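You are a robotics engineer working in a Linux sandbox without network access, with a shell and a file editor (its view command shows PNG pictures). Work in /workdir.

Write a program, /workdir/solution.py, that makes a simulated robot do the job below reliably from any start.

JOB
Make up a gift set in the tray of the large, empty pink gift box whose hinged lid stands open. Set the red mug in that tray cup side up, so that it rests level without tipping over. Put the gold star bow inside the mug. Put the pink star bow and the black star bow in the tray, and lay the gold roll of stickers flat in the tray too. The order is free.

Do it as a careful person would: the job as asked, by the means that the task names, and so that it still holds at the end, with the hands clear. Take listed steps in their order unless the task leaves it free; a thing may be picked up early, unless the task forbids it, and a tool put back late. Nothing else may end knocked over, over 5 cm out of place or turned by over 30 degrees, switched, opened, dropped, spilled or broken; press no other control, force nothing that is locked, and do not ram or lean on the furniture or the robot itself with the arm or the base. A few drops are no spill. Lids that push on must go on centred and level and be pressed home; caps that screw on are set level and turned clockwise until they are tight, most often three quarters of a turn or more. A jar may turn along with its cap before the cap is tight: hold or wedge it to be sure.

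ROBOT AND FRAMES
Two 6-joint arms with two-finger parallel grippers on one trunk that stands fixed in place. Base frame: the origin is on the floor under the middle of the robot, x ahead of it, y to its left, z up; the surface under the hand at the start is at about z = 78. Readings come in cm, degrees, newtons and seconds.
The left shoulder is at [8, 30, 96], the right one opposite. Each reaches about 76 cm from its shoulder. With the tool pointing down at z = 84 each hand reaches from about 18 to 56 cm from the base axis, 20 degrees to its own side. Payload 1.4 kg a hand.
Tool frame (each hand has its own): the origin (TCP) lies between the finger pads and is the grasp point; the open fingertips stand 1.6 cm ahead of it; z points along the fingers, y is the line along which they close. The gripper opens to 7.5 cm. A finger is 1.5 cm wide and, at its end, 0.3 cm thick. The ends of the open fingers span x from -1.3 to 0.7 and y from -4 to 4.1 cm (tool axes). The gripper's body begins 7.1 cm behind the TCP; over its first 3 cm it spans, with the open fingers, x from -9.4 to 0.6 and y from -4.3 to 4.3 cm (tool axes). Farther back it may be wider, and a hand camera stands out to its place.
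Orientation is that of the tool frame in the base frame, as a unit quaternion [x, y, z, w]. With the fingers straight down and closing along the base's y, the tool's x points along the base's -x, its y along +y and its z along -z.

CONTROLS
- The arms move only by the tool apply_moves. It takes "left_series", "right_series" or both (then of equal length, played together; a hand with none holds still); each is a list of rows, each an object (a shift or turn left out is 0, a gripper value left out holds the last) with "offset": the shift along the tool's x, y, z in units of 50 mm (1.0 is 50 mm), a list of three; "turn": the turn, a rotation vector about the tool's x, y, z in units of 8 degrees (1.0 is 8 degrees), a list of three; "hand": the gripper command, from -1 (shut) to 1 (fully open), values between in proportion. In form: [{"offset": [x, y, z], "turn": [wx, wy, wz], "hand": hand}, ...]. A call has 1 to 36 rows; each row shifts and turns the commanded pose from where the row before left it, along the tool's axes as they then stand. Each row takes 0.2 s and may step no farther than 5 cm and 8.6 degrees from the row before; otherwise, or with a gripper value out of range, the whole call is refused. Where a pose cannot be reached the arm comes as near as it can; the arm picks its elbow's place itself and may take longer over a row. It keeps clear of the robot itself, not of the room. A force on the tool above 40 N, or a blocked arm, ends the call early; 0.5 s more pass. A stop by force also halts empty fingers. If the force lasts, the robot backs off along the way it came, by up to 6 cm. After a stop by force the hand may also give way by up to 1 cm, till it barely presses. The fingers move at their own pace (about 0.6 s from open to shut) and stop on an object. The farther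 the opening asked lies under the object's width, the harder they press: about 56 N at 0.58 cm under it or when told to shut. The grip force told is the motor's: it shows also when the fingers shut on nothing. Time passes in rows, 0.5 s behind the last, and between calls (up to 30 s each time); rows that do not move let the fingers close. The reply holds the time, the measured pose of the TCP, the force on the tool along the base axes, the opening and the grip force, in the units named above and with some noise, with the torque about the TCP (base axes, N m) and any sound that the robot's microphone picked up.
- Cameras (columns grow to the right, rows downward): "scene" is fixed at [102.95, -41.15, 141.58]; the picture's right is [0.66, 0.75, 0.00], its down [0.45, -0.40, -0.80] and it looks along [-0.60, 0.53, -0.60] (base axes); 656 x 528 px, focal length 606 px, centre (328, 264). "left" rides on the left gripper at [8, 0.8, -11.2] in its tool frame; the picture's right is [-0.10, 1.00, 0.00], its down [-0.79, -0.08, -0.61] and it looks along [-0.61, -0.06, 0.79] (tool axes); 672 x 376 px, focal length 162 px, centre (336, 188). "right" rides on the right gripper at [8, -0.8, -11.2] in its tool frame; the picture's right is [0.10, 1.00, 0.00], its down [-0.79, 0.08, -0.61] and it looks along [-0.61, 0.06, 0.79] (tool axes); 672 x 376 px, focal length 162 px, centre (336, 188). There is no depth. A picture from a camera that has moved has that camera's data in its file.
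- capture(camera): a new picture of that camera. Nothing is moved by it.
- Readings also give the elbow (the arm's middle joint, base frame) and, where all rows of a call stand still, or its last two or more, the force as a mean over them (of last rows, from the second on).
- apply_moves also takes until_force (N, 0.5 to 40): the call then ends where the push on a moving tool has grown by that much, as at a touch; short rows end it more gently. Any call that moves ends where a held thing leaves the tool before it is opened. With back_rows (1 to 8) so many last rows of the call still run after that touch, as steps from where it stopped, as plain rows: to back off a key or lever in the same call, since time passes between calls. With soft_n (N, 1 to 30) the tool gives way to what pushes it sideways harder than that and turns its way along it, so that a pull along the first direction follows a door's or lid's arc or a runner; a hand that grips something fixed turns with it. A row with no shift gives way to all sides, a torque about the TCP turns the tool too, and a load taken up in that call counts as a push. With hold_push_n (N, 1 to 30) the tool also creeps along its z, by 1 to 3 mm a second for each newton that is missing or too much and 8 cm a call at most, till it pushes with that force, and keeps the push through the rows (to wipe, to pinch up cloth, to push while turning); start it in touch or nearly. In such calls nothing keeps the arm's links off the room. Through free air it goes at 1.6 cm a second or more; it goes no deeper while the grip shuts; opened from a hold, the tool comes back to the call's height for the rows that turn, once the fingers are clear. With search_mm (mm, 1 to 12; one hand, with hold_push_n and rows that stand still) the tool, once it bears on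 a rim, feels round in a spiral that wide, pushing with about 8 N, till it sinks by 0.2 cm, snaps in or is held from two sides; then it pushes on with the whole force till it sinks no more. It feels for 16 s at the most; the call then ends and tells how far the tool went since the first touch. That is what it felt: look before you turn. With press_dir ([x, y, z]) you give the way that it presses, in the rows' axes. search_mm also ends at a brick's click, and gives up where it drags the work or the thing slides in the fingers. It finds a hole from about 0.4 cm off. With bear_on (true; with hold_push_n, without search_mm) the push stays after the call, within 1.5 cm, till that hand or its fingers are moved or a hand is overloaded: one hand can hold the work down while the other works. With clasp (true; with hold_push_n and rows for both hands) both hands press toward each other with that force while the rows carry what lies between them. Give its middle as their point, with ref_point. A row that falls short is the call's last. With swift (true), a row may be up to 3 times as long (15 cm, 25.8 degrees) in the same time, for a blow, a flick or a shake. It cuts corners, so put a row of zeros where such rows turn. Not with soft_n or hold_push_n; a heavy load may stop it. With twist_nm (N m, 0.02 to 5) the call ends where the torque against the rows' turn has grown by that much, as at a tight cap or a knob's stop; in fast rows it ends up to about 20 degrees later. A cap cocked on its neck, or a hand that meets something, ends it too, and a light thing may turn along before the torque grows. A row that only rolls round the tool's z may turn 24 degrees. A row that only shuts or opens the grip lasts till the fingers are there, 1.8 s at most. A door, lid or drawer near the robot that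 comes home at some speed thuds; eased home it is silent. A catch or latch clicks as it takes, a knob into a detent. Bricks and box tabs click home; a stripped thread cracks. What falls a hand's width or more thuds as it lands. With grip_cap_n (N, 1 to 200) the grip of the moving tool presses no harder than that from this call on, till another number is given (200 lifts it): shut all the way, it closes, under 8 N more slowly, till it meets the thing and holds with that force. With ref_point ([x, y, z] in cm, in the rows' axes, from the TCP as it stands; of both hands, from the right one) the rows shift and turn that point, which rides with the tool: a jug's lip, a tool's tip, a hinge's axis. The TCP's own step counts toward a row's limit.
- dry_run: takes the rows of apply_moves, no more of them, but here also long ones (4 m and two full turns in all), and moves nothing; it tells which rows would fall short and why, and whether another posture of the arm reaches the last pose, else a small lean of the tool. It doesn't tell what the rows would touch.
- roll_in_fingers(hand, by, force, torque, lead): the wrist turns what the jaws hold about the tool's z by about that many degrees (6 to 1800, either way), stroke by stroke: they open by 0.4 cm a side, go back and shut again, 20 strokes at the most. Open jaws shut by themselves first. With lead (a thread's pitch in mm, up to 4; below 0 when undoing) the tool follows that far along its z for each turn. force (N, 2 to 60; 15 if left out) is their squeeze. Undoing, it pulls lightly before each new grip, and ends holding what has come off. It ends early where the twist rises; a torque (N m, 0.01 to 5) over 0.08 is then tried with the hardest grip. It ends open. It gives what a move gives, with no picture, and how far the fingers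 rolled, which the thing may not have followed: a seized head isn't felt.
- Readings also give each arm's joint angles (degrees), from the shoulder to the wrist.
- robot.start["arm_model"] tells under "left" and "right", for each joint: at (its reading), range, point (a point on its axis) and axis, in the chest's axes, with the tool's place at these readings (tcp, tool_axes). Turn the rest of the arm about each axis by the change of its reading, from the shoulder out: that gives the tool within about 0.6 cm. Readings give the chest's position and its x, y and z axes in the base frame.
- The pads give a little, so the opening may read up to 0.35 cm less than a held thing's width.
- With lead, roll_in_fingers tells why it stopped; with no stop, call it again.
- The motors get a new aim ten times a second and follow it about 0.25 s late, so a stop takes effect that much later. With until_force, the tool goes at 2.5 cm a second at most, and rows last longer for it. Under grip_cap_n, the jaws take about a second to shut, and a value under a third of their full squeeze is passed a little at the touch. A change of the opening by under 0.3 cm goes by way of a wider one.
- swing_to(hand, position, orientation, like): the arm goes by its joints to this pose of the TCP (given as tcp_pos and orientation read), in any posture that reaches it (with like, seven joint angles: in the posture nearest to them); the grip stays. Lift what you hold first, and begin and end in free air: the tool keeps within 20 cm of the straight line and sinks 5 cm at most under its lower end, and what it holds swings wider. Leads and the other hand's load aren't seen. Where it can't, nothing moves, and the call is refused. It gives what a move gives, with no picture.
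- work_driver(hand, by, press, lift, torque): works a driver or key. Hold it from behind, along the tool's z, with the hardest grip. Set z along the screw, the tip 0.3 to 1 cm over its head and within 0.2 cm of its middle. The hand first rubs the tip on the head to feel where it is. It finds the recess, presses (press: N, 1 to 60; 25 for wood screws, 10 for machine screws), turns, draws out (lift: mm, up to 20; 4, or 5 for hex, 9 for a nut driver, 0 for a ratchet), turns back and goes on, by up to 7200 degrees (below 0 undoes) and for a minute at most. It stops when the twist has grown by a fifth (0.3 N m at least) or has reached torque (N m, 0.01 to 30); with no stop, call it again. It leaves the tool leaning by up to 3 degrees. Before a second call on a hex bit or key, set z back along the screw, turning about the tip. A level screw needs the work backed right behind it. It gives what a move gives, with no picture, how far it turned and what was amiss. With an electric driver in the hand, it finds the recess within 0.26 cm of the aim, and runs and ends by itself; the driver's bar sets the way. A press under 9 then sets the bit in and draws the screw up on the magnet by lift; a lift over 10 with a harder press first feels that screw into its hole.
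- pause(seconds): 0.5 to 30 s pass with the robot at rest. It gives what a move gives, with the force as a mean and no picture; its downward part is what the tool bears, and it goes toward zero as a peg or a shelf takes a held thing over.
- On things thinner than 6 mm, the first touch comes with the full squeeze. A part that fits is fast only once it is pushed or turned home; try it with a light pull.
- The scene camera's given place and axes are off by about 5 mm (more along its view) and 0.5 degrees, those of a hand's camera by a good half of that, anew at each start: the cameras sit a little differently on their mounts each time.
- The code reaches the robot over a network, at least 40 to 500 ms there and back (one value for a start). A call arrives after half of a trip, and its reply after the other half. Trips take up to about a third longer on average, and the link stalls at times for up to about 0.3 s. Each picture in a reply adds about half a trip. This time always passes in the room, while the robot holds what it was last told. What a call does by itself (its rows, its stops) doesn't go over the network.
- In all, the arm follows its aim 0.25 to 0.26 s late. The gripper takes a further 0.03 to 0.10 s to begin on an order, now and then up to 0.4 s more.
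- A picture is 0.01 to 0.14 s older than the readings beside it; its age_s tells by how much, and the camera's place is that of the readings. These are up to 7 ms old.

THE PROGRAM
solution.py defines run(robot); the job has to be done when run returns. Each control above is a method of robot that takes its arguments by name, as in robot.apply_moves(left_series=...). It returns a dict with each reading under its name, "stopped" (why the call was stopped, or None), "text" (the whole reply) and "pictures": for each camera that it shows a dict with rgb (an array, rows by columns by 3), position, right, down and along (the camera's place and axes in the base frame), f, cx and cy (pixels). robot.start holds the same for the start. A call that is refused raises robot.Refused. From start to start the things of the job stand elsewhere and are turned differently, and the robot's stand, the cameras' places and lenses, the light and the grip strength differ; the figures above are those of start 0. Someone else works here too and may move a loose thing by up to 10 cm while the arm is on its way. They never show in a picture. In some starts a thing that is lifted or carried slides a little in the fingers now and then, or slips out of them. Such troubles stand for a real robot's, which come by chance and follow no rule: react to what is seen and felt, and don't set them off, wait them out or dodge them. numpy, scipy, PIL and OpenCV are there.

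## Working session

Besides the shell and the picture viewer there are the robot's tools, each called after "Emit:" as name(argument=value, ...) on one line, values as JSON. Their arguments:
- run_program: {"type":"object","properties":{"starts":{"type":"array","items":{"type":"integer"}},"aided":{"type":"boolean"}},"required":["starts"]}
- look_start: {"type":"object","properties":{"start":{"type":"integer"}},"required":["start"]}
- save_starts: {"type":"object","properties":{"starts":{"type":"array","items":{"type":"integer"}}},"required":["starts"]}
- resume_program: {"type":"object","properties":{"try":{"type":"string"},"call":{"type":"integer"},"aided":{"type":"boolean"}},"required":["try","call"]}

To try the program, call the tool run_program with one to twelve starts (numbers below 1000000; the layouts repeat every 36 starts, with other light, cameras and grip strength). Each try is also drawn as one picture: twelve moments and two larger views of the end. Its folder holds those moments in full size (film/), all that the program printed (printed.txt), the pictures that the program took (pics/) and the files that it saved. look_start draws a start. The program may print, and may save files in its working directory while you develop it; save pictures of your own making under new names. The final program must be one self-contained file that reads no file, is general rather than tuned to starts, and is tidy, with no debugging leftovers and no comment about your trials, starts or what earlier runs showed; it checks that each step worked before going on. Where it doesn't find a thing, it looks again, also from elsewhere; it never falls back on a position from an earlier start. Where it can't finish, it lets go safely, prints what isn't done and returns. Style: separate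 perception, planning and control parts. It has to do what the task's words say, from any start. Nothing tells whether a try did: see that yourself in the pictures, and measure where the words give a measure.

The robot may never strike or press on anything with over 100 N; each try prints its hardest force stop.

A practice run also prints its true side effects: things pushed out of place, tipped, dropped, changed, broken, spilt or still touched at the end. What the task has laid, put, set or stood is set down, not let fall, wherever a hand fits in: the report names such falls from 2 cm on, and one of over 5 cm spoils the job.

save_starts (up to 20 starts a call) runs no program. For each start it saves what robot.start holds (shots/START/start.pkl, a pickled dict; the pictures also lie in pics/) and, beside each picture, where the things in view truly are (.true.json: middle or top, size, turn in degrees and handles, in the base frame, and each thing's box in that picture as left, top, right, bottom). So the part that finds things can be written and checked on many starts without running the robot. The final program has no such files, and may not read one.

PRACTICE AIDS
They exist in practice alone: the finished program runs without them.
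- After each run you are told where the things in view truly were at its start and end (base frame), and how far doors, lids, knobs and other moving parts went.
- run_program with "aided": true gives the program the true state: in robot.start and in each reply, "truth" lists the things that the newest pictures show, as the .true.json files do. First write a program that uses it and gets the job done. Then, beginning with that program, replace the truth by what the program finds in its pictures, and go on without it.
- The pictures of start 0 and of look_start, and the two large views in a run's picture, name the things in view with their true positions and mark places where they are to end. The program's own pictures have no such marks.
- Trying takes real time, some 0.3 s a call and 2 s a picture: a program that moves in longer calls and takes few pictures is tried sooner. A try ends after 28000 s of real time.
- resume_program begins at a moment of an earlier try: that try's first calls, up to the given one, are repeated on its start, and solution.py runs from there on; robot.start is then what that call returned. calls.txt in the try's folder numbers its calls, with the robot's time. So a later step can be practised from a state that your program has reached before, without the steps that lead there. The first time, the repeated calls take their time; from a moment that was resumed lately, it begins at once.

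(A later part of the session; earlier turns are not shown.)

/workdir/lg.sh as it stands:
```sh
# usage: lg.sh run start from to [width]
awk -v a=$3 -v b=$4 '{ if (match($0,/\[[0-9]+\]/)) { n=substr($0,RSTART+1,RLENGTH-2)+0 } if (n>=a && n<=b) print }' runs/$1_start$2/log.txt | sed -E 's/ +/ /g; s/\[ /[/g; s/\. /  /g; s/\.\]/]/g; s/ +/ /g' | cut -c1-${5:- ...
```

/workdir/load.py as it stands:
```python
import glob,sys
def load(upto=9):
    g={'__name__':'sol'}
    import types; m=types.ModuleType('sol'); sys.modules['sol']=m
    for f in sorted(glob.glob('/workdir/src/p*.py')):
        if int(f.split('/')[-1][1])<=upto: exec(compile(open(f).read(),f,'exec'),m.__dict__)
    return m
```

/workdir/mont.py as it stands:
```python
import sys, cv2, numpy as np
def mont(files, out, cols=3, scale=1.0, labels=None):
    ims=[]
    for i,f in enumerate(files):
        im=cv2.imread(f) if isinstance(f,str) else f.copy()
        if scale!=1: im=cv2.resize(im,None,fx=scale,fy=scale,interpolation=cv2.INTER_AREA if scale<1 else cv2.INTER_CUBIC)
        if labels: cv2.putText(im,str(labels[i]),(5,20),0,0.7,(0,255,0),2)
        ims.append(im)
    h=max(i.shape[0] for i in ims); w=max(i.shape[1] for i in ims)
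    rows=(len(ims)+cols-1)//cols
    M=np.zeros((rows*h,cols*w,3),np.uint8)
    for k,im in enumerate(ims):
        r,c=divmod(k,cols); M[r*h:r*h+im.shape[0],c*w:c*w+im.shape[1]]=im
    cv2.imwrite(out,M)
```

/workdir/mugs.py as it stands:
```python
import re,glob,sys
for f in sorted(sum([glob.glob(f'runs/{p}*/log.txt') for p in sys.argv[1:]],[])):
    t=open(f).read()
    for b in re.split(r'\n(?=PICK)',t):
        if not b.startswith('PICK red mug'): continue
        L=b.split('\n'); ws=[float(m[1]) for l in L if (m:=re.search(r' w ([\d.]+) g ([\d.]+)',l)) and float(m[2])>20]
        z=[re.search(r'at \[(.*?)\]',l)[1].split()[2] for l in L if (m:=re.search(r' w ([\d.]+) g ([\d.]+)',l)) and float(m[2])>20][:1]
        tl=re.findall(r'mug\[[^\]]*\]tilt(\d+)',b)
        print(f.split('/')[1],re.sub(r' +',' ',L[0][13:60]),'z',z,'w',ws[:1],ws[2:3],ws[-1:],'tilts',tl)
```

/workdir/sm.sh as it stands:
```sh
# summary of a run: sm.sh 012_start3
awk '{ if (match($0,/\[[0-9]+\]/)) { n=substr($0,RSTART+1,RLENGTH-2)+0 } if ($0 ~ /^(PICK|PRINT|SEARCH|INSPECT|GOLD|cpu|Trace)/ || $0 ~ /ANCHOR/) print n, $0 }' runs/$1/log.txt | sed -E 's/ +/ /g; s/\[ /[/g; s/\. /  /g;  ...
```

View /workdir/v/a.png

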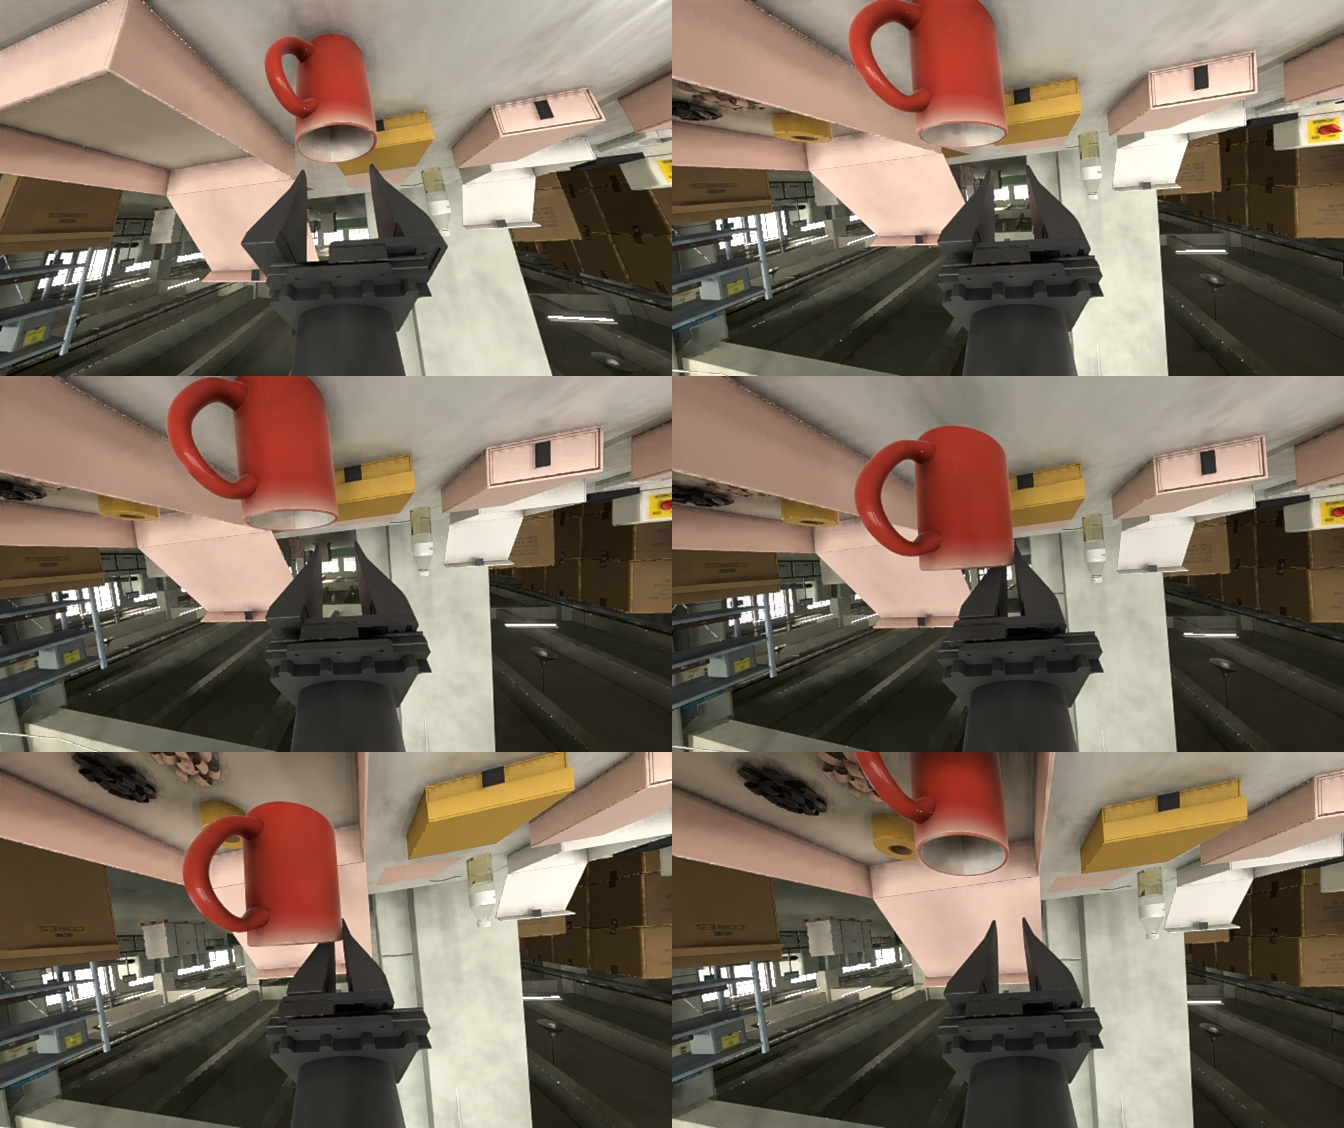

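Emit:
run_program(starts=[64,65,67,68,69,70,71,75,81,87], aided=true)

```text
start 64: the program ran to its end; ended at 260 s after 171 calls; force stops 0; side effects: none; picture: runs/020_start64/film.png
truly, at the start (base frame, cm): mug middle [60.6, 35.5, 82.7], turned 3.0 degrees; pink large magnetic gift box tray top [72.0, 1.0, 78.2], turned -92.0 degrees; star bow middle [42.1, 48.9, 78.9], turned 89.0 degrees; star bow middle [41.8, 20.8, 78.9], turned 77.0 degrees; star bow middle [34.1, 37.4, 78.9], turned -122.0 degrees; seal sticker roll middle [48.0, -7.6, 79.5], turned 96.0 degrees; cord offcut middle [41.9, -17.0, 78.2]; black rag middle [42.4, 7.0, 78.2]; ribbon spool middle [63.0, 69.0, 79.4], turned -164.0 degrees; sliding gift box middle [61.0, 85.0, 80.2], turned -180.0 degrees
truly, at the end (base frame, cm): mug middle [67.4, 3.3, 83.0], turned -16.0 degrees; pink large magnetic gift box tray top [72.0, 1.0, 78.2], turned -92.0 degrees; star bow middle [64.8, -9.4, 79.2], turned 22.0 degrees; star bow middle [67.9, 11.8, 79.2], turned -146.0 degrees; seal sticker roll middle [69.2, -4.3, 79.8], turned 50.0 degrees; ribbon spool middle [63.0, 69.0, 79.4], turned -164.0 degrees; cord offcut middle [41.9, -17.0, 78.2]
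truly, parts that move: gold magnetic gift box ribbon tab turns from -150 (shut) to 150 (open) degrees: 0 at the start, 0 to 0 on the way, 0 at the end; pink sliding gift box ribbon tab turns from -150 (shut) to 150 (open) degrees: -0 at the start, -0 to -0 on the way, -0 at the end; gold magnetic gift box lid turns from 0 (shut) to 125 (open) degrees: -0 at the start, -0 to -0 on the way, -0 at the end; pink sliding gift box drawer slides from 0 (shut) to 100 (open) mm: -0 at the start, -0 to -0 on the way, -0 at the end; pink large magnetic gift box lid turns from 0 (shut) to 125 (open) degrees: 125 at the start, 125 to 125 on the way, 125 at the end; pink large magnetic gift box ribbon tab turns from -150 (shut) to 150 (open) degrees: -124.6 at the start, -124.6 to -124.6 on the way, -124.6 at the end
Setback: the black star bow is not where it was
The gift set is made up.

start 65: the program ran to its end; ended at 254 s after 169 calls; force stops 0; side effects: none; picture: runs/020_start65/film.png
truly, at the start (base frame, cm): mug middle [65.8, 18.1, 82.7], turned 157.0 degrees; pink large magnetic gift box tray top [67.0, -9.0, 78.2], turned -92.0 degrees; star bow middle [38.4, 43.9, 78.9], turned -132.0 degrees; star bow middle [33.4, 15.0, 78.9], turned -86.0 degrees; star bow middle [23.9, 29.3, 78.9], turned 79.0 degrees; seal sticker roll middle [26.4, -23.5, 79.5], turned -172.0 degrees; cord offcut middle [36.9, -27.0, 78.2]; black rag middle [37.4, -3.0, 78.2]; ribbon spool middle [58.0, 59.0, 79.4], turned -164.0 degrees; large magnetic gift box middle [67.0, -9.0, 81.5], turned -92.0 degrees; gold magnetic gift box lid middle [80.8, 25.0, 82.9], turned to -0.0 degrees (shut 0.0, open 125.0); magnetic gift box middle [82.0, 25.0, 80.5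], turned -90.0 degrees; pink sliding gift box ribbon tab middle [78.4, 49.0, 80.3], turned to -0.0 degrees (shut -150.0, open 150.0)
truly, at the end (base frame, cm): mug middle [61.5, -1.9, 83.0], turned 114.0 degrees; pink large magnetic gift box tray top [67.0, -9.0, 78.2], turned -92.0 degrees; star bow middle [62.3, -3.5, 79.9], turned 155.0 degrees; star bow middle [73.0, -18.8, 79.2], turned -134.0 degrees; star bow middle [65.7, -19.9, 79.2], turned -26.0 degrees; seal sticker roll middle [62.9, -10.5, 79.8], turned 149.0 degrees; ribbon spool middle [58.0, 59.0, 79.4], turned -164.0 degrees; cord offcut middle [36.9, -27.0, 78.2]
truly, parts that move: gold magnetic gift box lid turns from 0 (shut) to 125 (open) degrees: -0 at the start, -0 to -0 on the way, -0 at the end; pink sliding gift box ribbon tab turns from -150 (shut) to 150 (open) degrees: -0 at the start, -0 to -0 on the way, -0 at the end; pink magnetic gift box ribbon tab turns from -150 (shut) to 150 (open) degrees: 0 at the start, 0 to 0 on the way, 0 at the end; gold magnetic gift box ribbon tab turns from -150 (shut) to 150 (open) degrees: 0 at the start, 0 to 0 on the way, 0 at the end; pink large magnetic gift box lid turns from 0 (shut) to 125 (open) degrees: 125 at the start, 125 to 125 on the way, 125 at the end; pink sliding gift box drawer slides from 0 (shut) to 100 (open) mm: -0 at the start, -0 to -0 on the way, -0 at the end; pink large magnetic gift box ribbon tab turns from -150 (shut) to 150 (open) degrees: -124.6 at the start, -124.6 to -124.6 on the way, -124.6 at the end
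The gift set is made up.

start 67: the program ran to its end; ended at 277 s after 177 calls; force stops 0; side effects: none; picture: runs/020_start67/film.png
truly, at the start (base frame, cm): mug middle [53.6, 28.3, 82.7], turned -154.0 degrees; pink large magnetic gift box tray top [62.0, -9.0, 78.2], turned -92.0 degrees; star bow middle [42.1, 16.9, 78.9], turned -80.0 degrees; star bow middle [32.3, 13.2, 78.9], turned 169.0 degrees; star bow middle [23.5, 32.7, 78.9], turned 174.0 degrees; seal sticker roll middle [29.0, -21.7, 79.5], turned 83.0 degrees; cord offcut middle [31.9, -27.0, 78.2]; ribbon spool middle [53.0, 59.0, 79.4], turned -164.0 degrees; sliding gift box middle [51.0, 75.0, 80.2], turned -180.0 degrees; black rag middle [32.4, -3.0, 78.2]; large magnetic gift box middle [62.0, -9.0, 81.5], turned -92.0 degrees; smoothing block middle [51.0, 92.0, 79.1], turned -100.0 degrees; pink magnetic gift box lid middle [69.6, 73.0, 83.9], turned to -0.0 degrees (shut 0.0, open 125.0)
truly, at the end (base frame, cm): mug middle [54.8, -8.7, 83.0], turned -120.0 degrees; pink large magnetic gift box tray top [62.0, -9.0, 78.2], turned -92.0 degrees; star bow middle [64.6, -12.8, 79.2], turned 147.0 degrees; star bow middle [58.8, 0.3, 79.2], turned -159.0 degrees; seal sticker roll middle [58.0, -17.5, 79.8], turned 37.0 degrees; cord offcut middle [31.9, -27.0, 78.2]
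truly, parts that move: pink magnetic gift box lid turns from 0 (shut) to 125 (open) degrees: -0 at the start, -0 to -0 on the way, -0 at the end; gold magnetic gift box ribbon tab turns from -150 (shut) to 150 (open) degrees: 0 at the start, 0 to 0 on the way, 0 at the end; gold magnetic gift box lid turns from 0 (shut) to 125 (open) degrees: -0 at the start, -0 to -0 on the way, -0 at the end; pink sliding gift box ribbon tab turns from -150 (shut) to 150 (open) degrees: -0 at the start, -0 to -0 on the way, -0 at the end; pink sliding gift box drawer slides from 0 (shut) to 100 (open) mm: -0 at the start, -0 to -0 on the way, -0 at the end; pink large magnetic gift box lid turns from 0 (shut) to 125 (open) degrees: 125 at the start, 125 to 125 on the way, 125 at the end; pink large magnetic gift box ribbon tab turns from -150 (shut) to 150 (open) degrees: -124.6 at the start, -124.6 to -124.6 on the way, -124.6 at the end
Setback: the gold star bow is not where it was
The gift set is made up.

start 68: the program ran to its end; ended at 281 s after 213 calls; force stops 0; side effects: none; picture: runs/020_start68/film.png
truly, at the start (base frame, cm): mug middle [57.1, 31.2, 82.7], turned 179.0 degrees; pink large magnetic gift box tray top [67.0, -4.0, 78.2], turned -92.0 degrees; star bow middle [44.2, 31.6, 78.9], turned 54.0 degrees; star bow middle [34.2, 32.5, 78.9], turned 16.0 degrees; star bow middle [22.7, 17.0, 78.9], turned -23.0 degrees; seal sticker roll middle [48.9, -16.2, 79.5], turned 96.0 degrees; cord offcut middle [36.9, -22.0, 78.2]; ribbon spool middle [58.0, 64.0, 79.4], turned -164.0 degrees; black rag middle [37.4, 2.0, 78.2]; sliding gift box middle [56.0, 80.0, 80.2], turned -180.0 degrees; large magnetic gift box middle [67.0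, -4.0, 81.5], turned -92.0 degrees
truly, at the end (base frame, cm): mug middle [62.5, -4.0, 83.0], turned 32.0 degrees; pink large magnetic gift box tray top [67.0, -4.0, 78.2], turned -92.0 degrees; star bow middle [63.2, 5.4, 79.2], turned 7.0 degrees; star bow middle [65.1, -13.2, 79.2], turned -156.0 degrees; seal sticker roll middle [71.4, -13.0, 79.8], turned 72.0 degrees; ribbon spool middle [58.0, 64.0, 79.4], turned -164.0 degrees; sliding gift box middle [56.0, 80.0, 80.2], turned -180.0 degrees; cord offcut middle [36.9, -22.0, 78.2]
truly, parts that move: pink large magnetic gift box lid turns from 0 (shut) to 125 (open) degrees: 125 at the start, 125 to 125 on the way, 125 at the end; gold magnetic gift box lid turns from 0 (shut) to 125 (open) degrees: -0 at the start, -0 to -0 on the way, -0 at the end; pink large magnetic gift box ribbon tab turns from -150 (shut) to 150 (open) degrees: -124.6 at the start, -124.6 to -124.6 on the way, -124.6 at the end; pink sliding gift box ribbon tab turns from -150 (shut) to 150 (open) degrees: -0 at the start, -0 to -0 on the way, -0 at the end; pink sliding gift box drawer slides from 0 (shut) to 100 (open) mm: -0 at the start, -0 to -0 on the way, -0 at the end; gold magnetic gift box ribbon tab turns from -150 (shut) to 150 (open) degrees: 0 at the start, 0 to 0 on the way, 0 at the end
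The gift set is made up.

start 69: the program ran to its end; ended at 279 s after 200 calls; force stops 0; side effects: none; picture: runs/020_start69/film.png
truly, at the start (base frame, cm): mug middle [57.9, 22.0, 82.7], turned 67.0 degrees; pink large magnetic gift box tray top [72.0, -14.0, 78.2], turned -92.0 degrees; star bow middle [45.3, 14.0, 78.9], turned 83.0 degrees; star bow middle [57.4, 8.2, 78.9], turned 77.0 degrees; star bow middle [29.8, 13.7, 78.9], turned 39.0 degrees; seal sticker roll middle [45.0, -22.5, 79.5], turned -37.0 degrees; cord offcut middle [41.9, -32.0, 78.2]; black rag middle [42.4, -8.0, 78.2]; ribbon spool middle [63.0, 54.0, 79.4], turned -164.0 degrees; large magnetic gift box middle [72.0, -14.0, 81.5], turned -92.0 degrees; gold magnetic gift box ribbon tab middle [80.8, 20.0, 79.3], turned to 0.0 degrees (shut -150.0, open 150.0)
truly, at the end (base frame, cm): mug middle [67.2, -1.8, 83.0], turned 14.0 degrees; pink large magnetic gift box tray top [72.0, -14.0, 78.2], turned -92.0 degrees; star bow middle [65.6, -2.3, 79.9], turned 63.0 degrees; star bow middle [68.9, -24.9, 79.2], turned 6.0 degrees; star bow middle [66.1, -17.5, 79.2], turned -31.0 degrees; seal sticker roll middle [68.0, -9.8, 79.8], turned -45.0 degrees; cord offcut middle [41.9, -32.0, 78.2]
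truly, parts that move: gold magnetic gift box ribbon tab turns from -150 (shut) to 150 (open) degrees: 0 at the start, 0 to 0 on the way, 0 at the end; gold magnetic gift box lid turns from 0 (shut) to 125 (open) degrees: -0 at the start, -0 to -0 on the way, -0 at the end; pink sliding gift box ribbon tab turns from -150 (shut) to 150 (open) degrees: -0 at the start, -0 to -0 on the way, -0 at the end; pink sliding gift box drawer slides from 0 (shut) to 100 (open) mm: -0 at the start, -0 to -0 on the way, -0 at the end; pink large magnetic gift box lid turns from 0 (shut) to 125 (open) degrees: 125 at the start, 125 to 125 on the way, 125 at the end; pink large magnetic gift box ribbon tab turns from -150 (shut) to 150 (open) degrees: -124.6 at the start, -124.6 to -124.6 on the way, -124.6 at the end
The gift set is made up.

start 70: the program ran to its end; ended at 256 s after 167 calls; force stops 0; side effects: none; picture: runs/020_start70/film.png
truly, at the start (base frame, cm): mug middle [65.9, 8.3, 82.7], turned 75.0 degrees; pink large magnetic gift box tray top [67.0, -19.0, 78.2], turned -92.0 degrees; star bow middle [39.2, 26.3, 78.9], turned -105.0 degrees; star bow middle [29.1, 11.9, 78.9], turned -103.0 degrees; star bow middle [29.0, 20.8, 78.9], turned -172.0 degrees; seal sticker roll middle [34.3, -27.4, 79.5], turned -105.0 degrees; cord offcut middle [36.9, -37.0, 78.2]; black rag middle [37.4, -13.0, 78.2]; ribbon spool middle [58.0, 49.0, 79.4], turned -164.0 degrees; large magnetic gift box middle [67.0, -19.0, 81.5], turned -92.0 degrees; sliding gift box middle [56.0, 65.0, 80.2], turned -180.0 degrees; gold magnetic gift box ribbon tab middle [75.8, 15.0, 79.3], turned to 0.0 degrees (shut -150.0, open 150.0); pink sliding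 gift box ribbon tab middle [78.4, 39.0, 80.3], turned to -0.0 degrees (shut -150.0, open 150.0); gold magnetic gift box lid middle [80.8, 15.0, 82.9], turned to -0.0 degrees (shut 0.0, open 125.0); pink magnetic gift box ribbon tab middle [68.3, 63.0, 79.6], turned to 0.0 degrees (shut -150.0, open 150.0)
truly, at the end (base frame, cm): mug middle [62.6, -7.4, 83.0], turned 27.0 degrees; pink large magnetic gift box tray top [67.0, -19.0, 78.2], turned -92.0 degrees; star bow middle [72.5, -28.8, 79.2], turned -167.0 degrees; star bow middle [64.6, -28.1, 79.2], turned 107.0 degrees; seal sticker roll middle [61.4, -18.9, 79.8], turned -140.0 degrees; cord offcut middle [36.9, -37.0, 78.2]; sliding gift box middle [56.0, 65.0, 80.2], turned -180.0 degrees; ribbon spool middle [58.0, 49.0, 79.4], turned -164.0 degrees; smoothing block middle [56.0, 82.0, 79.1], turned -100.0 degrees
truly, parts that move: gold magnetic gift box ribbon tab turns from -150 (shut) to 150 (open) degrees: 0 at the start, 0 to 0 on the way, 0 at the end; pink sliding gift box ribbon tab turns from -150 (shut) to 150 (open) degrees: -0 at the start, -0 to -0 on the way, -0 at the end; gold magnetic gift box lid turns from 0 (shut) to 125 (open) degrees: -0 at the start, -0 to -0 on the way, -0 at the end; pink magnetic gift box ribbon tab turns from -150 (shut) to 150 (open) degrees: 0 at the start, 0 to 0 on the way, 0 at the end; pink large magnetic gift box lid turns from 0 (shut) to 125 (open) degrees: 125 at the start, 125 to 125 on the way, 125 at the end; pink sliding gift box drawer slides from 0 (shut) to 100 (open) mm: -0 at the start, -0 to -0 on the way, -0 at the end; pink large magnetic gift box ribbon tab turns from -150 (shut) to 150 (open) degrees: -124.6 at the start, -124.7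 to -124.6 on the way, -124.7 at the end
The gift set is made up.

start 71: the program ran to its end; ended at 243 s after 169 calls; force stops 0; side effects: none; picture: runs/020_start71/film.png
truly, at the start (base frame, cm): mug middle [52.1, 21.1, 82.7], turned -87.0 degrees; pink large magnetic gift box tray top [67.0, -14.0, 78.2], turned -92.0 degrees; star bow middle [30.5, 27.2, 78.9], turned -118.0 degrees; star bow middle [28.5, 17.9, 78.9], turned 115.0 degrees; star bow middle [42.7, 20.8, 78.9], turned -70.0 degrees; seal sticker roll middle [31.8, -23.8, 79.5], turned 145.0 degrees; cord offcut middle [36.9, -32.0, 78.2]; black rag middle [37.4, -8.0, 78.2]; ribbon spool middle [58.0, 54.0, 79.4], turned -164.0 degrees; large magnetic gift box middle [67.0, -14.0, 81.5], turned -92.0 degrees; gold magnetic gift box ribbon tab middle [75.8, 20.0, 79.3], turned to 0.0 degrees (shut -150.0, open 150.0); pink sliding gift box ribbon tab middle [78.4, 44.0, 80.3], turned to -0.0 degrees (shut -150.0, open 150.0); gold magnetic gift box lid middle [80.8, 20.0, 82.9], turned to -0.0 degrees (shut 0.0, open 125.0); sliding gift box middle [56.0, 70.0, 80.2], turned -180.0 degrees; magnetic gift box middle [82.0, 20.0, 80.5], turned -90.0 degrees
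truly, at the end (base frame, cm): mug middle [62.3, -4.5, 83.0], turned -43.0 degrees; pink large magnetic gift box tray top [67.0, -14.0, 78.2], turned -92.0 degrees; star bow middle [61.4, -2.9, 79.9], turned -71.0 degrees; star bow middle [64.0, -23.2, 79.2], turned 34.0 degrees; star bow middle [71.7, -23.7, 79.2], turned -98.0 degrees; seal sticker roll middle [60.0, -13.6, 79.8], turned 129.0 degrees; cord offcut middle [36.9, -32.0, 78.2]; ribbon spool middle [58.0, 54.0, 79.4], turned -164.0 degrees; sliding gift box middle [56.0, 70.0, 80.2], turned -180.0 degrees; smoothing block middle [56.0, 87.0, 79.1], turned -100.0 degrees
truly, parts that move: gold magnetic gift box ribbon tab turns from -150 (shut) to 150 (open) degrees: 0 at the start, 0 to 0 on the way, 0 at the end; pink sliding gift box ribbon tab turns from -150 (shut) to 150 (open) degrees: -0 at the start, -0 to -0 on the way, -0 at the end; gold magnetic gift box lid turns from 0 (shut) to 125 (open) degrees: -0 at the start, -0 to -0 on the way, -0 at the end; pink sliding gift box drawer slides from 0 (shut) to 100 (open) mm: -0 at the start, -0 to -0 on the way, -0 at the end; pink large magnetic gift box lid turns from 0 (shut) to 125 (open) degrees: 125 at the start, 125 to 125 on the way, 125 at the end; pink large magnetic gift box ribbon tab turns from -150 (shut) to 150 (open) degrees: -124.6 at the start, -124.6 to -124.6 on the way, -124.6 at the end
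The gift set is made up.

start 75: the program ran to its end; ended at 326 s after 251 calls; force stops 0; side effects: none; picture: runs/020_start75/film.png
truly, at the start (base frame, cm): mug middle [74.0, 13.6, 82.7], turned -168.0 degrees; pink large magnetic gift box tray top [77.0, -14.0, 78.2], turned -92.0 degrees; star bow middle [48.6, 20.0, 78.9], turned 79.0 degrees; star bow middle [49.0, 7.2, 78.9], turned -103.0 degrees; star bow middle [36.9, 20.1, 78.9], turned 146.0 degrees; seal sticker roll middle [43.4, -21.8, 79.5], turned 170.0 degrees; cord offcut middle [46.9, -32.0, 78.2]; black rag middle [47.4, -8.0, 78.2]; ribbon spool middle [68.0, 54.0, 79.4], turned -164.0 degrees; large magnetic gift box middle [77.0, -14.0, 81.5], turned -92.0 degrees
truly, at the end (base frame, cm): mug middle [70.2, -6.8, 83.0], turned -133.0 degrees; pink large magnetic gift box tray top [77.0, -14.0, 78.2], turned -92.0 degrees; star bow middle [71.8, -5.1, 79.9], turned 135.0 degrees; star bow middle [71.0, -20.3, 79.2], turned -135.0 degrees; star bow middle [73.0, -25.8, 79.2], turned 72.0 degrees; seal sticker roll middle [74.7, -14.2, 79.8], turned 151.0 degrees; cord offcut middle [46.9, -32.0, 78.2]; ribbon spool middle [68.0, 54.0, 79.4], turned -164.0 degrees
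truly, parts that move: gold magnetic gift box ribbon tab turns from -150 (shut) to 150 (open) degrees: 0 at the start, 0 to 0 on the way, 0 at the end; gold magnetic gift box lid turns from 0 (shut) to 125 (open) degrees: -0 at the start, -0 to -0 on the way, -0 at the end; pink sliding gift box ribbon tab turns from -150 (shut) to 150 (open) degrees: -0 at the start, -0 to -0 on the way, -0 at the end; pink large magnetic gift box lid turns from 0 (shut) to 125 (open) degrees: 125 at the start, 125 to 125 on the way, 125 at the end; pink sliding gift box drawer slides from 0 (shut) to 100 (open) mm: -0 at the start, -0 to -0 on the way, -0 at the end; pink large magnetic gift box ribbon tab turns from -150 (shut) to 150 (open) degrees: -124.6 at the start, -124.9 to -124.6 on the way, -124.9 at the end
The gift set is made up.

start 81: the program ran to its end; ended at 516 s after 350 calls; force stops 0; side effects: none; picture: runs/020_start81/film.png
truly, at the start (base frame, cm): mug middle [68.2, 11.4, 82.7], turned -12.0 degrees; pink large magnetic gift box tray top [77.0, -24.0, 78.2], turned -92.0 degrees; star bow middle [48.2, 26.7, 78.9], turned -3.0 degrees; star bow middle [47.2, 1.4, 78.9], turned 101.0 degrees; star bow middle [35.8, 20.6, 78.9], turned 178.0 degrees; seal sticker roll middle [49.4, -32.3, 79.5], turned -128.0 degrees; cord offcut middle [46.9, -42.0, 78.2]; black rag middle [47.4, -18.0, 78.2]; ribbon spool middle [68.0, 44.0, 79.4], turned -164.0 degrees; large magnetic gift box middle [77.0, -24.0, 81.5], turned -92.0 degrees; sliding gift box middle [66.0, 60.0, 80.2], turned -180.0 degrees
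truly, at the end (base frame, cm): mug middle [73.1, -13.4, 83.0], turned -2.0 degrees; pink large magnetic gift box tray top [77.0, -24.0, 78.2], turned -92.0 degrees; star bow middle [75.9, -20.1, 79.2], turned 76.0 degrees; star bow middle [72.1, -27.5, 79.2], turned 117.0 degrees; seal sticker roll middle [72.9, -35.1, 79.8], turned -92.0 degrees; cord offcut middle [46.9, -42.0, 78.2]; sliding gift box middle [66.0, 60.0, 80.2], turned -180.0 degrees; ribbon spool middle [68.0, 44.0, 79.4], turned -164.0 degrees; smoothing block middle [66.0, 77.0, 79.1], turned -100.0 degrees; black rag middle [47.4, -18.0, 78.2]
truly, parts that move: pink sliding gift box ribbon tab turns from -150 (shut) to 150 (open) degrees: -0 at the start, -0 to -0 on the way, -0 at the end; gold magnetic gift box ribbon tab turns from -150 (shut) to 150 (open) degrees: 0 at the start, 0 to 0 on the way, 0 at the end; pink magnetic gift box ribbon tab turns from -150 (shut) to 150 (open) degrees: 0 at the start, 0 to 0 on the way, 0 at the end; gold magnetic gift box lid turns from 0 (shut) to 125 (open) degrees: -0 at the start, -0 to -0 on the way, -0 at the end; pink sliding gift box drawer slides from 0 (shut) to 100 (open) mm: -0 at the start, -0 to -0 on the way, -0 at the end; pink magnetic gift box lid turns from 0 (shut) to 125 (open) degrees: -0 at the start, -0 to -0 on the way, -0 at the end; pink large magnetic gift box lid turns from 0 (shut) to 125 (open) degrees: 125 at the start, 125 to 125 on the way, 125 at the end; pink large magnetic gift box ribbon tab turns from -150 (shut) to 150 (open) degrees: -124.6 at the start, -124.6 to -124.6 on the way, -124.6 at the end
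Setback: the fingers did not get the gold roll of stickers
Setback: the fingers did not get the gold roll of stickers
Setback: the fingers did not get the gold roll of stickers
Setback: the fingers did not get the gold roll of stickers
Setback: the fingers met something over the gold roll of stickers
The gift set is made up.

start 87: the program ran to its end; ended at 244 s after 169 calls; force stops 0; side effects: none; picture: runs/020_start87/film.png
truly, at the start (base frame, cm): mug middle [73.2, -15.2, 82.7], turned 154.0 degrees; pink large magnetic gift box tray top [77.0, -44.0, 78.2], turned -92.0 degrees; star bow middle [51.9, 4.3, 78.9], turned -41.0 degrees; star bow middle [55.9, -16.9, 78.9], turned 94.0 degrees; star bow middle [36.9, -23.7, 78.9], turned 21.0 degrees; seal sticker roll middle [47.6, -52.0, 79.5], turned -65.0 degrees; black rag middle [47.4, -38.0, 78.2]; sliding gift box middle [66.0, 40.0, 80.2], turned -180.0 degrees; ribbon spool middle [68.0, 24.0, 79.4], turned -164.0 degrees; cord offcut middle [46.9, -62.0, 78.2]; smoothing block middle [66.0, 57.0, 79.1], turned -100.0 degrees; pink magnetic gift box ribbon tab middle [78.3, 38.0, 79.6], turned to 0.0 degrees (shut -150.0, open 150.0); large magnetic gift box middle [77.0, -44.0, 81.5], turned -92.0 degrees
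truly, at the end (base frame, cm): mug middle [69.3, -53.4, 83.0], turned 128.0 degrees; pink large magnetic gift box tray top [77.0, -44.0, 78.2], turned -92.0 degrees; star bow middle [70.5, -54.4, 81.4], turned -126.0 degrees; star bow middle [71.4, -37.5, 79.2], turned 72.0 degrees; star bow middle [74.9, -31.8, 79.2], turned 7.0 degrees; seal sticker roll middle [73.0, -44.7, 79.8], turned -9.0 degrees; cord offcut middle [46.9, -62.0, 78.2]; black rag middle [47.4, -38.0, 78.2]; smoothing block middle [66.0, 57.0, 79.1], turned -100.0 degrees; sliding gift box middle [66.0, 40.0, 80.2], turned -180.0 degrees
truly, parts that move: pink magnetic gift box ribbon tab turns from -150 (shut) to 150 (open) degrees: 0 at the start, 0 to 0 on the way, 0 at the end; gold magnetic gift box ribbon tab turns from -150 (shut) to 150 (open) degrees: 0 at the start, 0 to 0 on the way, 0 at the end; pink sliding gift box ribbon tab turns from -150 (shut) to 150 (open) degrees: -0 at the start, -0 to -0 on the way, -0 at the end; gold magnetic gift box lid turns from 0 (shut) to 125 (open) degrees: -0 at the start, -0 to -0 on the way, -0 at the end; pink large magnetic gift box lid turns from 0 (shut) to 125 (open) degrees: 125 at the start, 125 to 125 on the way, 125 at the end; pink sliding gift box drawer slides from 0 (shut) to 100 (open) mm: -0 at the start, -0 to -0 on the way, -0 at the end; pink large magnetic gift box ribbon tab turns from -150 (shut) to 150 (open) degrees: -124.6 at the start, -124.6 to -124.6 on the way, -124.6 at the end
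The gift set is made up.
```

```bash
cd /workdir && for s in 75 81; do echo == $s; ./sm.sh 020_start$s | uniq -f1; done; python mugs.py 020
```

```text
== 75
0 SEARCH ['red mug'] set()
30 PICK gold star bow left [-32 45 0] rim 0 -> red mug [77.2 13.91 87.5 ] cost 2.4
62 PICK gold roll of stickers right [32 45 0] rim 0 -> tray [76.03 -13.84 79.3 ] cost 5.7
94 PICK pink star bow right [40 35 -0] rim 0 -> tray [72.14 -20.13 79.3 ] cost 4.9
123 PICK black star bow right [57 40 0] rim 0 -> tray [74.9 -25.93 79.3 ] cost 5.3
158 SEARCH ['red mug'] set()
180 PICK red mug left [-33 65 -0] rim -1 -> table [57 9 78] cost 19.1
215 PICK red mug right [17 60 0] rim 1 -> tray [72.54 -5.82 78.3 ] cost 5.0
248 INSPECT [] set()
251 PRINT The gift set is made up.
251 cpu 54.530746789
== 81
12 PICK gold star bow left [-5 35 0] rim 0 -> red mug [64.29 12 87.5 ] cost 0.6
49 PICK gold roll of stickers right [16 40 0] rim 0 -> tray [71.67 -22.64 78.3 ] cost 1.7
63 PRINT Setback: the fingers did not get the gold roll of stickers
66 PICK gold roll of stickers right [-24 45 0] rim 0 -> tray [71.67 -22.64 78.3 ] cost 2.2
79 PRINT Setback: the fingers did not get the gold roll of stickers
82 PICK gold roll of stickers right [-3 40 -0] rim 0 -> tray [71.67 -22.64 78.3 ] cost 1.5
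95 PRINT Setback: the fingers did not get the gold roll of stickers
98 PICK gold roll of stickers right [37 45 0] rim 0 -> tray [71.67 -22.64 78.3 ] cost 2.1
111 PRINT Setback: the fingers did not get the gold roll of stickers
114 PICK gold roll of stickers right [-43 45 0] rim 0 -> tray [71.67 -22.64 78.3 ] cost 2.4
124 PRINT Setback: the fingers met something over the gold roll of stickers
126 SEARCH ['gold roll of stickers'] set()
174 PICK gold roll of stickers right [-21 45 -0] rim 0 -> tray [71.23 -35.53 79.3 ] cost 4.1
204 PICK pink star bow right [38 40 -0] rim 0 -> tray [72.52 -20.53 79.3 ] cost 3.4
243 PICK black star bow right [63 40 -0] rim 0 -> tray [70.8 -27.61 78.3 ] cost 3.0
277 PICK red mug left [-37 45 0] rim -1 -> table [48 21 78] cost 5.0
315 PICK red mug right [30 55 0] rim -1 -> tray [69.7 -13.23 78.3 ] cost 2.6
347 INSPECT [] set()
350 PRINT The gift set is made up.
350 cpu 114.436895088
020_start64 left [ 6. 50. -0.] rim 1 -> tray [66.38 3.33 7 z ['86.54'] w [0.81] [0.81] [0.8] tilts ['1', '1']
020_start65 left [-11. 50. 0.] rim -1 -> tray [61.75 -0. z ['86.7'] w [0.85] [0.81] [0.75] tilts ['2', '13']
020_start67 left [-62. 45. -0.] rim 1 -> tray [55.36 -8.9 z ['86.51'] w [0.75] [0.74] [0.74] tilts ['2', '2']
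020_start68 left [23. 25. -0.] rim 1 -> table [27. 18. 78.] z ['86.36'] w [0.64] [0.64] [0.64] tilts ['1', '1']
020_start68 right [87. 45. -0.] rim -1 -> tray [61.46 -3.2  z ['86.68'] w [0.68] [0.67] [0.67] tilts ['2', '2']
020_start69 left [29. 55. 0.] rim -1 -> tray [64.6 -2.3 78 z ['86.97'] w [0.84] [0.79] [0.75] tilts ['1', '3']
020_start70 left [-0. 60. -0.] rim -1 -> tray [62.44 -7.2  z ['87.43'] w [0.72] [0.72] [0.71] tilts ['1', '1']
020_start71 left [-67. 55. 0.] rim -1 -> tray [61.21 -2. z ['87.09'] w [0.8] [0.76] [0.76] tilts ['3', '2']
020_start75 left [-33. 65. -0.] rim -1 -> table [57. 9.  z ['87.39'] w [0.74] [0.75] [0.75] tilts ['3', '2']
020_start75 right [17. 60. 0.] rim 1 -> tray [72.54 -5.82  z ['87.51'] w [0.67] [0.67] [0.67] tilts ['3']
020_start81 left [-37. 45. 0.] rim -1 -> table [48. 21.  z ['86.82'] w [0.72] [0.73] [0.66] tilts ['2', '4']
020_start81 right [30. 55. 0.] rim -1 -> tray [ 69.7 -13. z ['86.88'] w [0.79] [0.73] [0.72] tilts ['1', '2']
020_start87 right [-7. 60. 0.] rim -1 -> tray [ 69.67 -53. z ['86.87'] w [0.96] [0.93] [0.92] tilts ['3', '4']
```

```bash
cd /workdir && ./lg.sh 020 81 46 66 230; cat ov.py | head -40
```

```text
 [46] t60.7 l rows 1 at [63.19 12.31 91.55] [-17 39 -0] lag [-0.13 0.05 -1.06] [-0 1.3 -0.8 1 0 -0.1] F [14 -5 2] w 5.96 g 0.1 
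LOOK [47] left True twist [6 -0.8 4 ] shift [-2.09 0.43 -2 ] | red mu[64.9 11.6] gold r[47.2 -32.8] black [34.2 20.4] pink s[45.2 1.3] h12
 truth mug[64.5 11.6 82.7] star[65.2 11.2 79.6] star[45.5 1.2 78.9] star[34.1 20.3 78.9] seal[47.8 -32.5 79.5]
LOOK [48] scene None | red mu[64.9 11.6] gold r[47.2 -32.8] black [34.2 20.4] pink s[45.2 1.3] h10
 truth mug[64.5 11.6 82.7] star[65.2 11.2 79.6] star[45.5 1.2 78.9] seal[47.8 -32.5 79.5]
LOOK_INTO_MUG [] set()
 [49] t74.0 l rows 16 at [31.78 55.28 96.65] [44 19 -0] lag [0.32 -0.18 -0.35] [-0.5 0.7 -0.2 -0.1 -0.2 -0.3] F [5 2 1] w 5.96 g 0.1 
PICK gold roll of stickers right [16 40 0] rim 0 -> tray [71.67 -22.64 78.3 ] cost 1.7
 [51] t75.8 r rows 1 at [31.39 -55.45 97.14] [-45 20 -0] lag [-0.07 0.01 0.14] [0.1 -0.2 -0.1 0.2 -0.4 -0.3] F [-0 1 -0] w 7.51 g 0.0 
 [52] t78.7 r rows 10 at [46.63 -33.21 92.08] [16 40 -0] lag [0.06 -0.28 0.58] [-0.3 -0.6 -0.5 0.6 -0.3 -0.4] F [2 -1 1] w 7.51 g 0.1 
LOOK [54] right False twist [0 0 0] shift [0 0 0] | red mu[64.9 11.6] gold r[47.2 -32.8] black [34.2 20.4] pink s[45.2 1.3] h10
 truth mug[64.5 11.6 82.7] star[45.5 1.2 78.9] seal[47.8 -32.5 79.5]
 [55] t81.5 r rows 3 at [46.68 -33.1 84.49] [16 41 -0] lag [0.11 -0.17 0.58] [-0.1 -0.9 -0 0.2 -0.2 -0.4] F [-2 0 2] w 7.51 g 0.1 
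LOOK [56] right False twist [0 0 0] shift [0 0 0] | red mu[64.9 11.6] gold r[47.2 -32.8] black [34.2 20.4] pink s[45.2 1.3] h10
 truth mug[64.5 11.6 82.7] star[45.5 1.2 78.9] seal[47.8 -32.5 79.5]<tool [2.3 0.3 4.6]>
 [57] t83.0 r rows 1 at [46.53 -32.89 84.01] [16 40 -0] lag [0.08 -0.12 0.49] [-0.1 -0.9 0.3 -0.2 -0.2 -0.3] F [-2 -1 3] w 7.51 g 0.1 
 settled 1 err [0.04 -0.04 -0.1 ] rot 0.3
 [58] t84.0 r rows 1 at [46.53 -32.83 82.93] [16 40 0] lag [0.08 -0.06 0.41] [-0 -0.7 0.1 0 -0.2 -0.4] F [-3 -0 0] w 7.51 g 0.0 
 [59] t84.9 r rows 1 at [46.52 -32.94 81.98] [16 40 0] lag [0.07 -0.1 0.46] [-0.1 -0.8 -0.1 0.4 -0.1 -0.2] F [1 -0 2] w 7.51 g 0.1 
 [60] t85.8 r rows 1 at [46.55 -32.95 80.95] [16 40 0] lag [0.1 -0.11 0.43] [-0.1 -0.6 -0.2 0.6 -0.2 -0.2] F [-0 0 2] w 7.51 g 0.2 
 [61] t86.7 r rows 1 at [46.58 -32.91 80.49] [16 40 -0] lag [0.13 -0.07 0.41] [0 -0.6 -0.1 0.3 -0.3 -0.2] F [-0 -0 2] w 7.51 g 0.1 
 lowered 4 err [-0.01 -0.02 0.02] rot 0.3
 [62] t90.2 r rows 1 at [46.57 -32.9 80.49] [16 40 -0] lag [0.12 -0.06 0.41] [0 -0.6 -0.1 0.4 -0.2 0.2] F [-1 0 1] w 0.01 g 34.0 
 [63] t91.0 r rows 1 at [46.57 -32.89 80.48] [16 40 -0] lag [0.12 -0.05 0.4 ] [0 -0.6 -0.1 0.3 -0.2 0 ] F [-1 -2 2] w 0.01 g 33.7 
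PRINT Setback: the fingers did not get the gold roll of stickers
RECOVER [] set()
 [64] t92.1 r rows 1 at [46.56 -32.93 80.48] [16 40 -0] lag [0.11 -0.09 0.4 ] [-0 -0.6 -0.1 0.3 -0.2 -0 ] F [-1 -1 2] w 2.03 g 0.0 
 [65] t93.8 r rows 5 at [46.22 -32.82 90.87] [16 39 1] lag [-0.34 0.11 -0.63] [0 0.4 0.7 -0.2 0.1 -0.1] F [2 -0 -2] w 2.03 g 0.1 
LOOK [66] scene None | red mu[64.9 11.6] gold r[47.2 -32.8] black [34.2 20.4] pink s[45.2 1.3] h9
 truth mug[64.5 11.6 82.7] star[45.5 1.2 78.9] star[34.1 20.3 78.9] seal[49.8 -31.6 79.5]
PICK gold roll of stickers right [-24 45 0] rim 0 -> tray [71.67 -22.64 78.3 ] cost 2.2
# ov.py run n[,n...] : hand picture with the believed things drawn in
from replay import *
import cv2
from mont import mont
run=sys.argv[1]; fs=[]
for n in map(int,sys.argv[2].split(',')):
    d,e,(W,A,g)=at(run,n); side=e[1]; pic=picture(d,n,side); k=2
    v=S.View(pic)
    if side!='scene': v.eye=A[side].pose@A[side].calibration.mount
    im=cv2.resize(pic['rgb'],None,fx=k,fy=k,interpolation=cv2.INTER_CUBIC)
    def dots(P,c):
        px,ok=v.project(P)
        for p in px[ok]: cv2.circle(im,tuple(np.rint((p+.5)*k-.5).astype(int).tolist()),1,c,-1)
    T=dict(W.things)
    if g and side!='scene' and W.held: T[W.held]=A[side].pose@g
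    for name,p in T.items():
        K=S.KINDS[name]
        for z in (0,K.height): dots(p.outward(S.at_height(K.radius*S.RIM[::2],z)),(0,255,0))
    if W.box is not None: dots(W.box.outward(S.BOX_EDGES[::2]),(0,128,255))
    if len(sys.argv)>3:
        x0,y0,x1,y1=map(int,sys.argv[3].split(',')); im=im[y0*k:y1*k,x0*k:x1*k]
    Image.fromarray(im).save(f'v/o{n}.png'); fs.append(f'v/o{n}.png')
mont(fs,'v/a.png',2,1.0 if len(sys.argv)>3 else 0.6)
```

```bash
cd /workdir && grep -E "^LOOK" runs/020_start81/log.txt | grep -v scene | cut -c1-90 | head -40; python ov.py 020_start81 0,54,56 2>&1 | tail -3; cat replay.py
```

```text
LOOK [0] left True twist [ 5.3 -1.1  3.7] shift [-1.59 -0.23 -0.15] | red mu[64.3 12. ] go
LOOK [0] right False twist [0. 0. 0.] shift [0. 0. 0.] | red mu[64.3 12. ] gold r[ 47.2 -3
LOOK [5] right False twist [0. 0. 0.] shift [0. 0. 0.] | red mu[64.3 12. ] gold r[ 47.2 -3
LOOK [8] right False twist [0. 0. 0.] shift [0. 0. 0.] | red mu[64.3 12. ] gold r[ 47.2 -3
LOOK [11] right False twist [0. 0. 0.] shift [0. 0. 0.] | red mu[64.3 12. ] gold r[ 47.2 -
LOOK [17] left True twist [ 5.6 -0.6  3.8] shift [-1.81  0.55 -1.17] | red mu[64.3 12. ] g
LOOK [19] left False twist [ 5.6 -0.6  3.8] shift [-1.81  0.55 -1.17] | red mu[64.3 12. ] 
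LOOK [23] left False twist [ 5.6 -0.6  3.8] shift [-1.81  0.55 -1.17] | red mu[64.3 12. ] 
LOOK [36] left True twist [ 6.4 -0.8  4.3] shift [-2.    0.84 -1.59] grip [0.8  0.   1.99]
LOOK [39] left True twist [ 6.  -0.7  4.2] shift [-1.96  0.71 -1.82] grip [0.8  0.   1.99]
LOOK [47] left True twist [ 6.  -0.8  4. ] shift [-2.09  0.43 -2.  ] | red mu[64.9 11.6] g
LOOK_INTO_MUG [] set()
LOOK [54] right False twist [0. 0. 0.] shift [0. 0. 0.] | red mu[64.9 11.6] gold r[ 47.2 -
LOOK [56] right False twist [0. 0. 0.] shift [0. 0. 0.] | red mu[64.9 11.6] gold r[ 47.2 -
LOOK [70] right False twist [0. 0. 0.] shift [0. 0. 0.] | red mu[64.9 11.6] gold r[ 47.2 -
LOOK [72] right False twist [0. 0. 0.] shift [0. 0. 0.] | red mu[64.9 11.6] gold r[ 47.2 -
LOOK [86] right False twist [0. 0. 0.] shift [0. 0. 0.] | red mu[64.9 11.6] gold r[ 49.9 -
LOOK [88] right False twist [0. 0. 0.] shift [0. 0. 0.] | red mu[64.9 11.6] gold r[ 49.9 -
LOOK [102] right False twist [0. 0. 0.] shift [0. 0. 0.] | red mu[64.9 11.6] gold r[ 49.9 
LOOK [104] right False twist [0. 0. 0.] shift [0. 0. 0.] | red mu[64.9 11.6] gold r[ 49.9 
LOOK [118] right False twist [0. 0. 0.] shift [0. 0. 0.] | red mu[64.9 11.6] gold r[ 49.9 
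LOOK [120] right False twist [0. 0. 0.] shift [0. 0. 0.] | red mu[64.9 11.6] gold r[ 49.9 
LOOK [139] left False twist [ 6.  -0.8  4. ] shift [-2.09  0.43 -2.  ] | red mu[64.9 11.6]
LOOK [142] left False twist [ 6.  -0.8  4. ] shift [-2.09  0.43 -2.  ] | red mu[64.9 11.6]
LOOK [145] left True twist [ 5.8 -1.4  3.2] shift [-1.46 -0.32 -0.34] | red mu[64.9 11.6] 
LOOK [148] left True twist [ 6.  -0.9  4.1] shift [-2.08  0.57 -0.56] | red mu[65.2 11.4] 
LOOK [151] left True twist [ 5.9 -0.4  4. ] shift [-1.81  2.   -0.53] | red mu[65.2 11.4] 
LOOK [154] left False twist [ 5.9 -0.4  4. ] shift [-1.81  2.   -0.53] | red mu[65.2 11.4]
LOOK [159] right False twist [0. 0. 0.] shift [0. 0. 0.] | red mu[65.2 11.4] black [34.1 2
LOOK [162] right False twist [0. 0. 0.] shift [0. 0. 0.] | red mu[65.2 11.4] black [34.1 2
LOOK [165] right False twist [0. 0. 0.] shift [0. 0. 0.] | red mu[65.2 11.4] black [34.1 2
LOOK [168] right False twist [0. 0. 0.] shift [0. 0. 0.] | red mu[65.2 11.4] black [34.1 2
LOOK [171] right False twist [0. 0. 0.] shift [0. 0. 0.] | red mu[65.2 11.4] black [34.1 2
LOOK [174] right True twist [ 1.2 -2.7  1.8] shift [-1.97  0.38  0.  ] | red mu[65.2 11.4]
LOOK [178] right False twist [ 1.2 -2.7  1.8] shift [-1.97  0.38  0.  ] | red mu[65.2 11.4
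LOOK [180] right False twist [ 1.2 -2.7  1.8] shift [-1.97  0.38  0.  ] | red mu[65.2 11.4
LOOK [192] right False twist [ 1.2 -2.7  1.8] shift [-1.97  0.38  0.  ] grip [1.23 0.   2.
LOOK [194] right False twist [ 1.2 -2.7  1.8] shift [-1.97  0.38  0.  ] grip [1.23 0.   2.
LOOK [203] right False twist [ 1.2 -2.7  1.8] shift [-1.97  0.38  0.  ] | red mu[65.2 11.4
LOOK [208] right False twist [ 1.2 -2.7  1.8] shift [-1.97  0.38  0.  ] | red mu[65.2 11.4
import pickle, sys, numpy as np, json, glob
from load import load
from PIL import Image
S=load(9); np.set_printoptions(suppress=True,linewidth=200,precision=2)
def states(run):
    d=glob.glob(f'runs/{run}*')[0]
    return d, pickle.load(open(d+'/states.pkl','rb'))
def build(blob):
    s=pickle.loads(blob); W=S.World(); P=lambda d: S.Pose(d['p'],d['R'])
    W.box=s['box'] and P(s['box']); W.things={k:P(v) for k,v in s['things'].items()}; W.handle=s['handle']; W.held=s['held']; W.bow_let_go=s['bow_let_go']; W.bow_seen_in_mug=s['bow_seen']
    if s.get('clutter') is not None: W.clutter=s['clutter'].astype(np.float32)/255
    else: W.clutter[:]=0
    A={}
    for side,a in s['arms'].items():
        arm=S.Arm.__new__(S.Arm); arm.side=side; arm.read=P(a['read']); arm.command=arm.read; arm.opening=a['opening']; arm.told_mount=P(a['told'])
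        arm.calibration=S.Calibration(side,P(a['mount']),a['twist'],a['shift'],a['known']); arm.mount_fitted=a['fitted']; A[side]=arm
    grip=s['grip'] and P(s['grip'])
    return W,A,grip
def at(run,n,after=True):
    d,st=states(run)
    for e in st:
        if e[0]==n: return d,e,build(e[3] if after else e[2])
def pic_file(d,n,side):
    st=pickle.load(open(d+'/states.pkl','rb'))
    if n==0: return f'{d}/pics/000_{side}.png'
    k=[e[0] for e in st if e[0]>0].index(n)
    return [f for f in sorted(glob.glob(f'{d}/pics/*.png'),key=lambda f:int(f.split('/')[-1].split('_')[0])) if '/000_' not in f][k]
def picture(d,n,side):
    f=pic_file(d,n,side); c=json.load(open(f[:-4]+'.json'))
    c['rgb']=np.array(Image.open(f).convert('RGB')); return c
```

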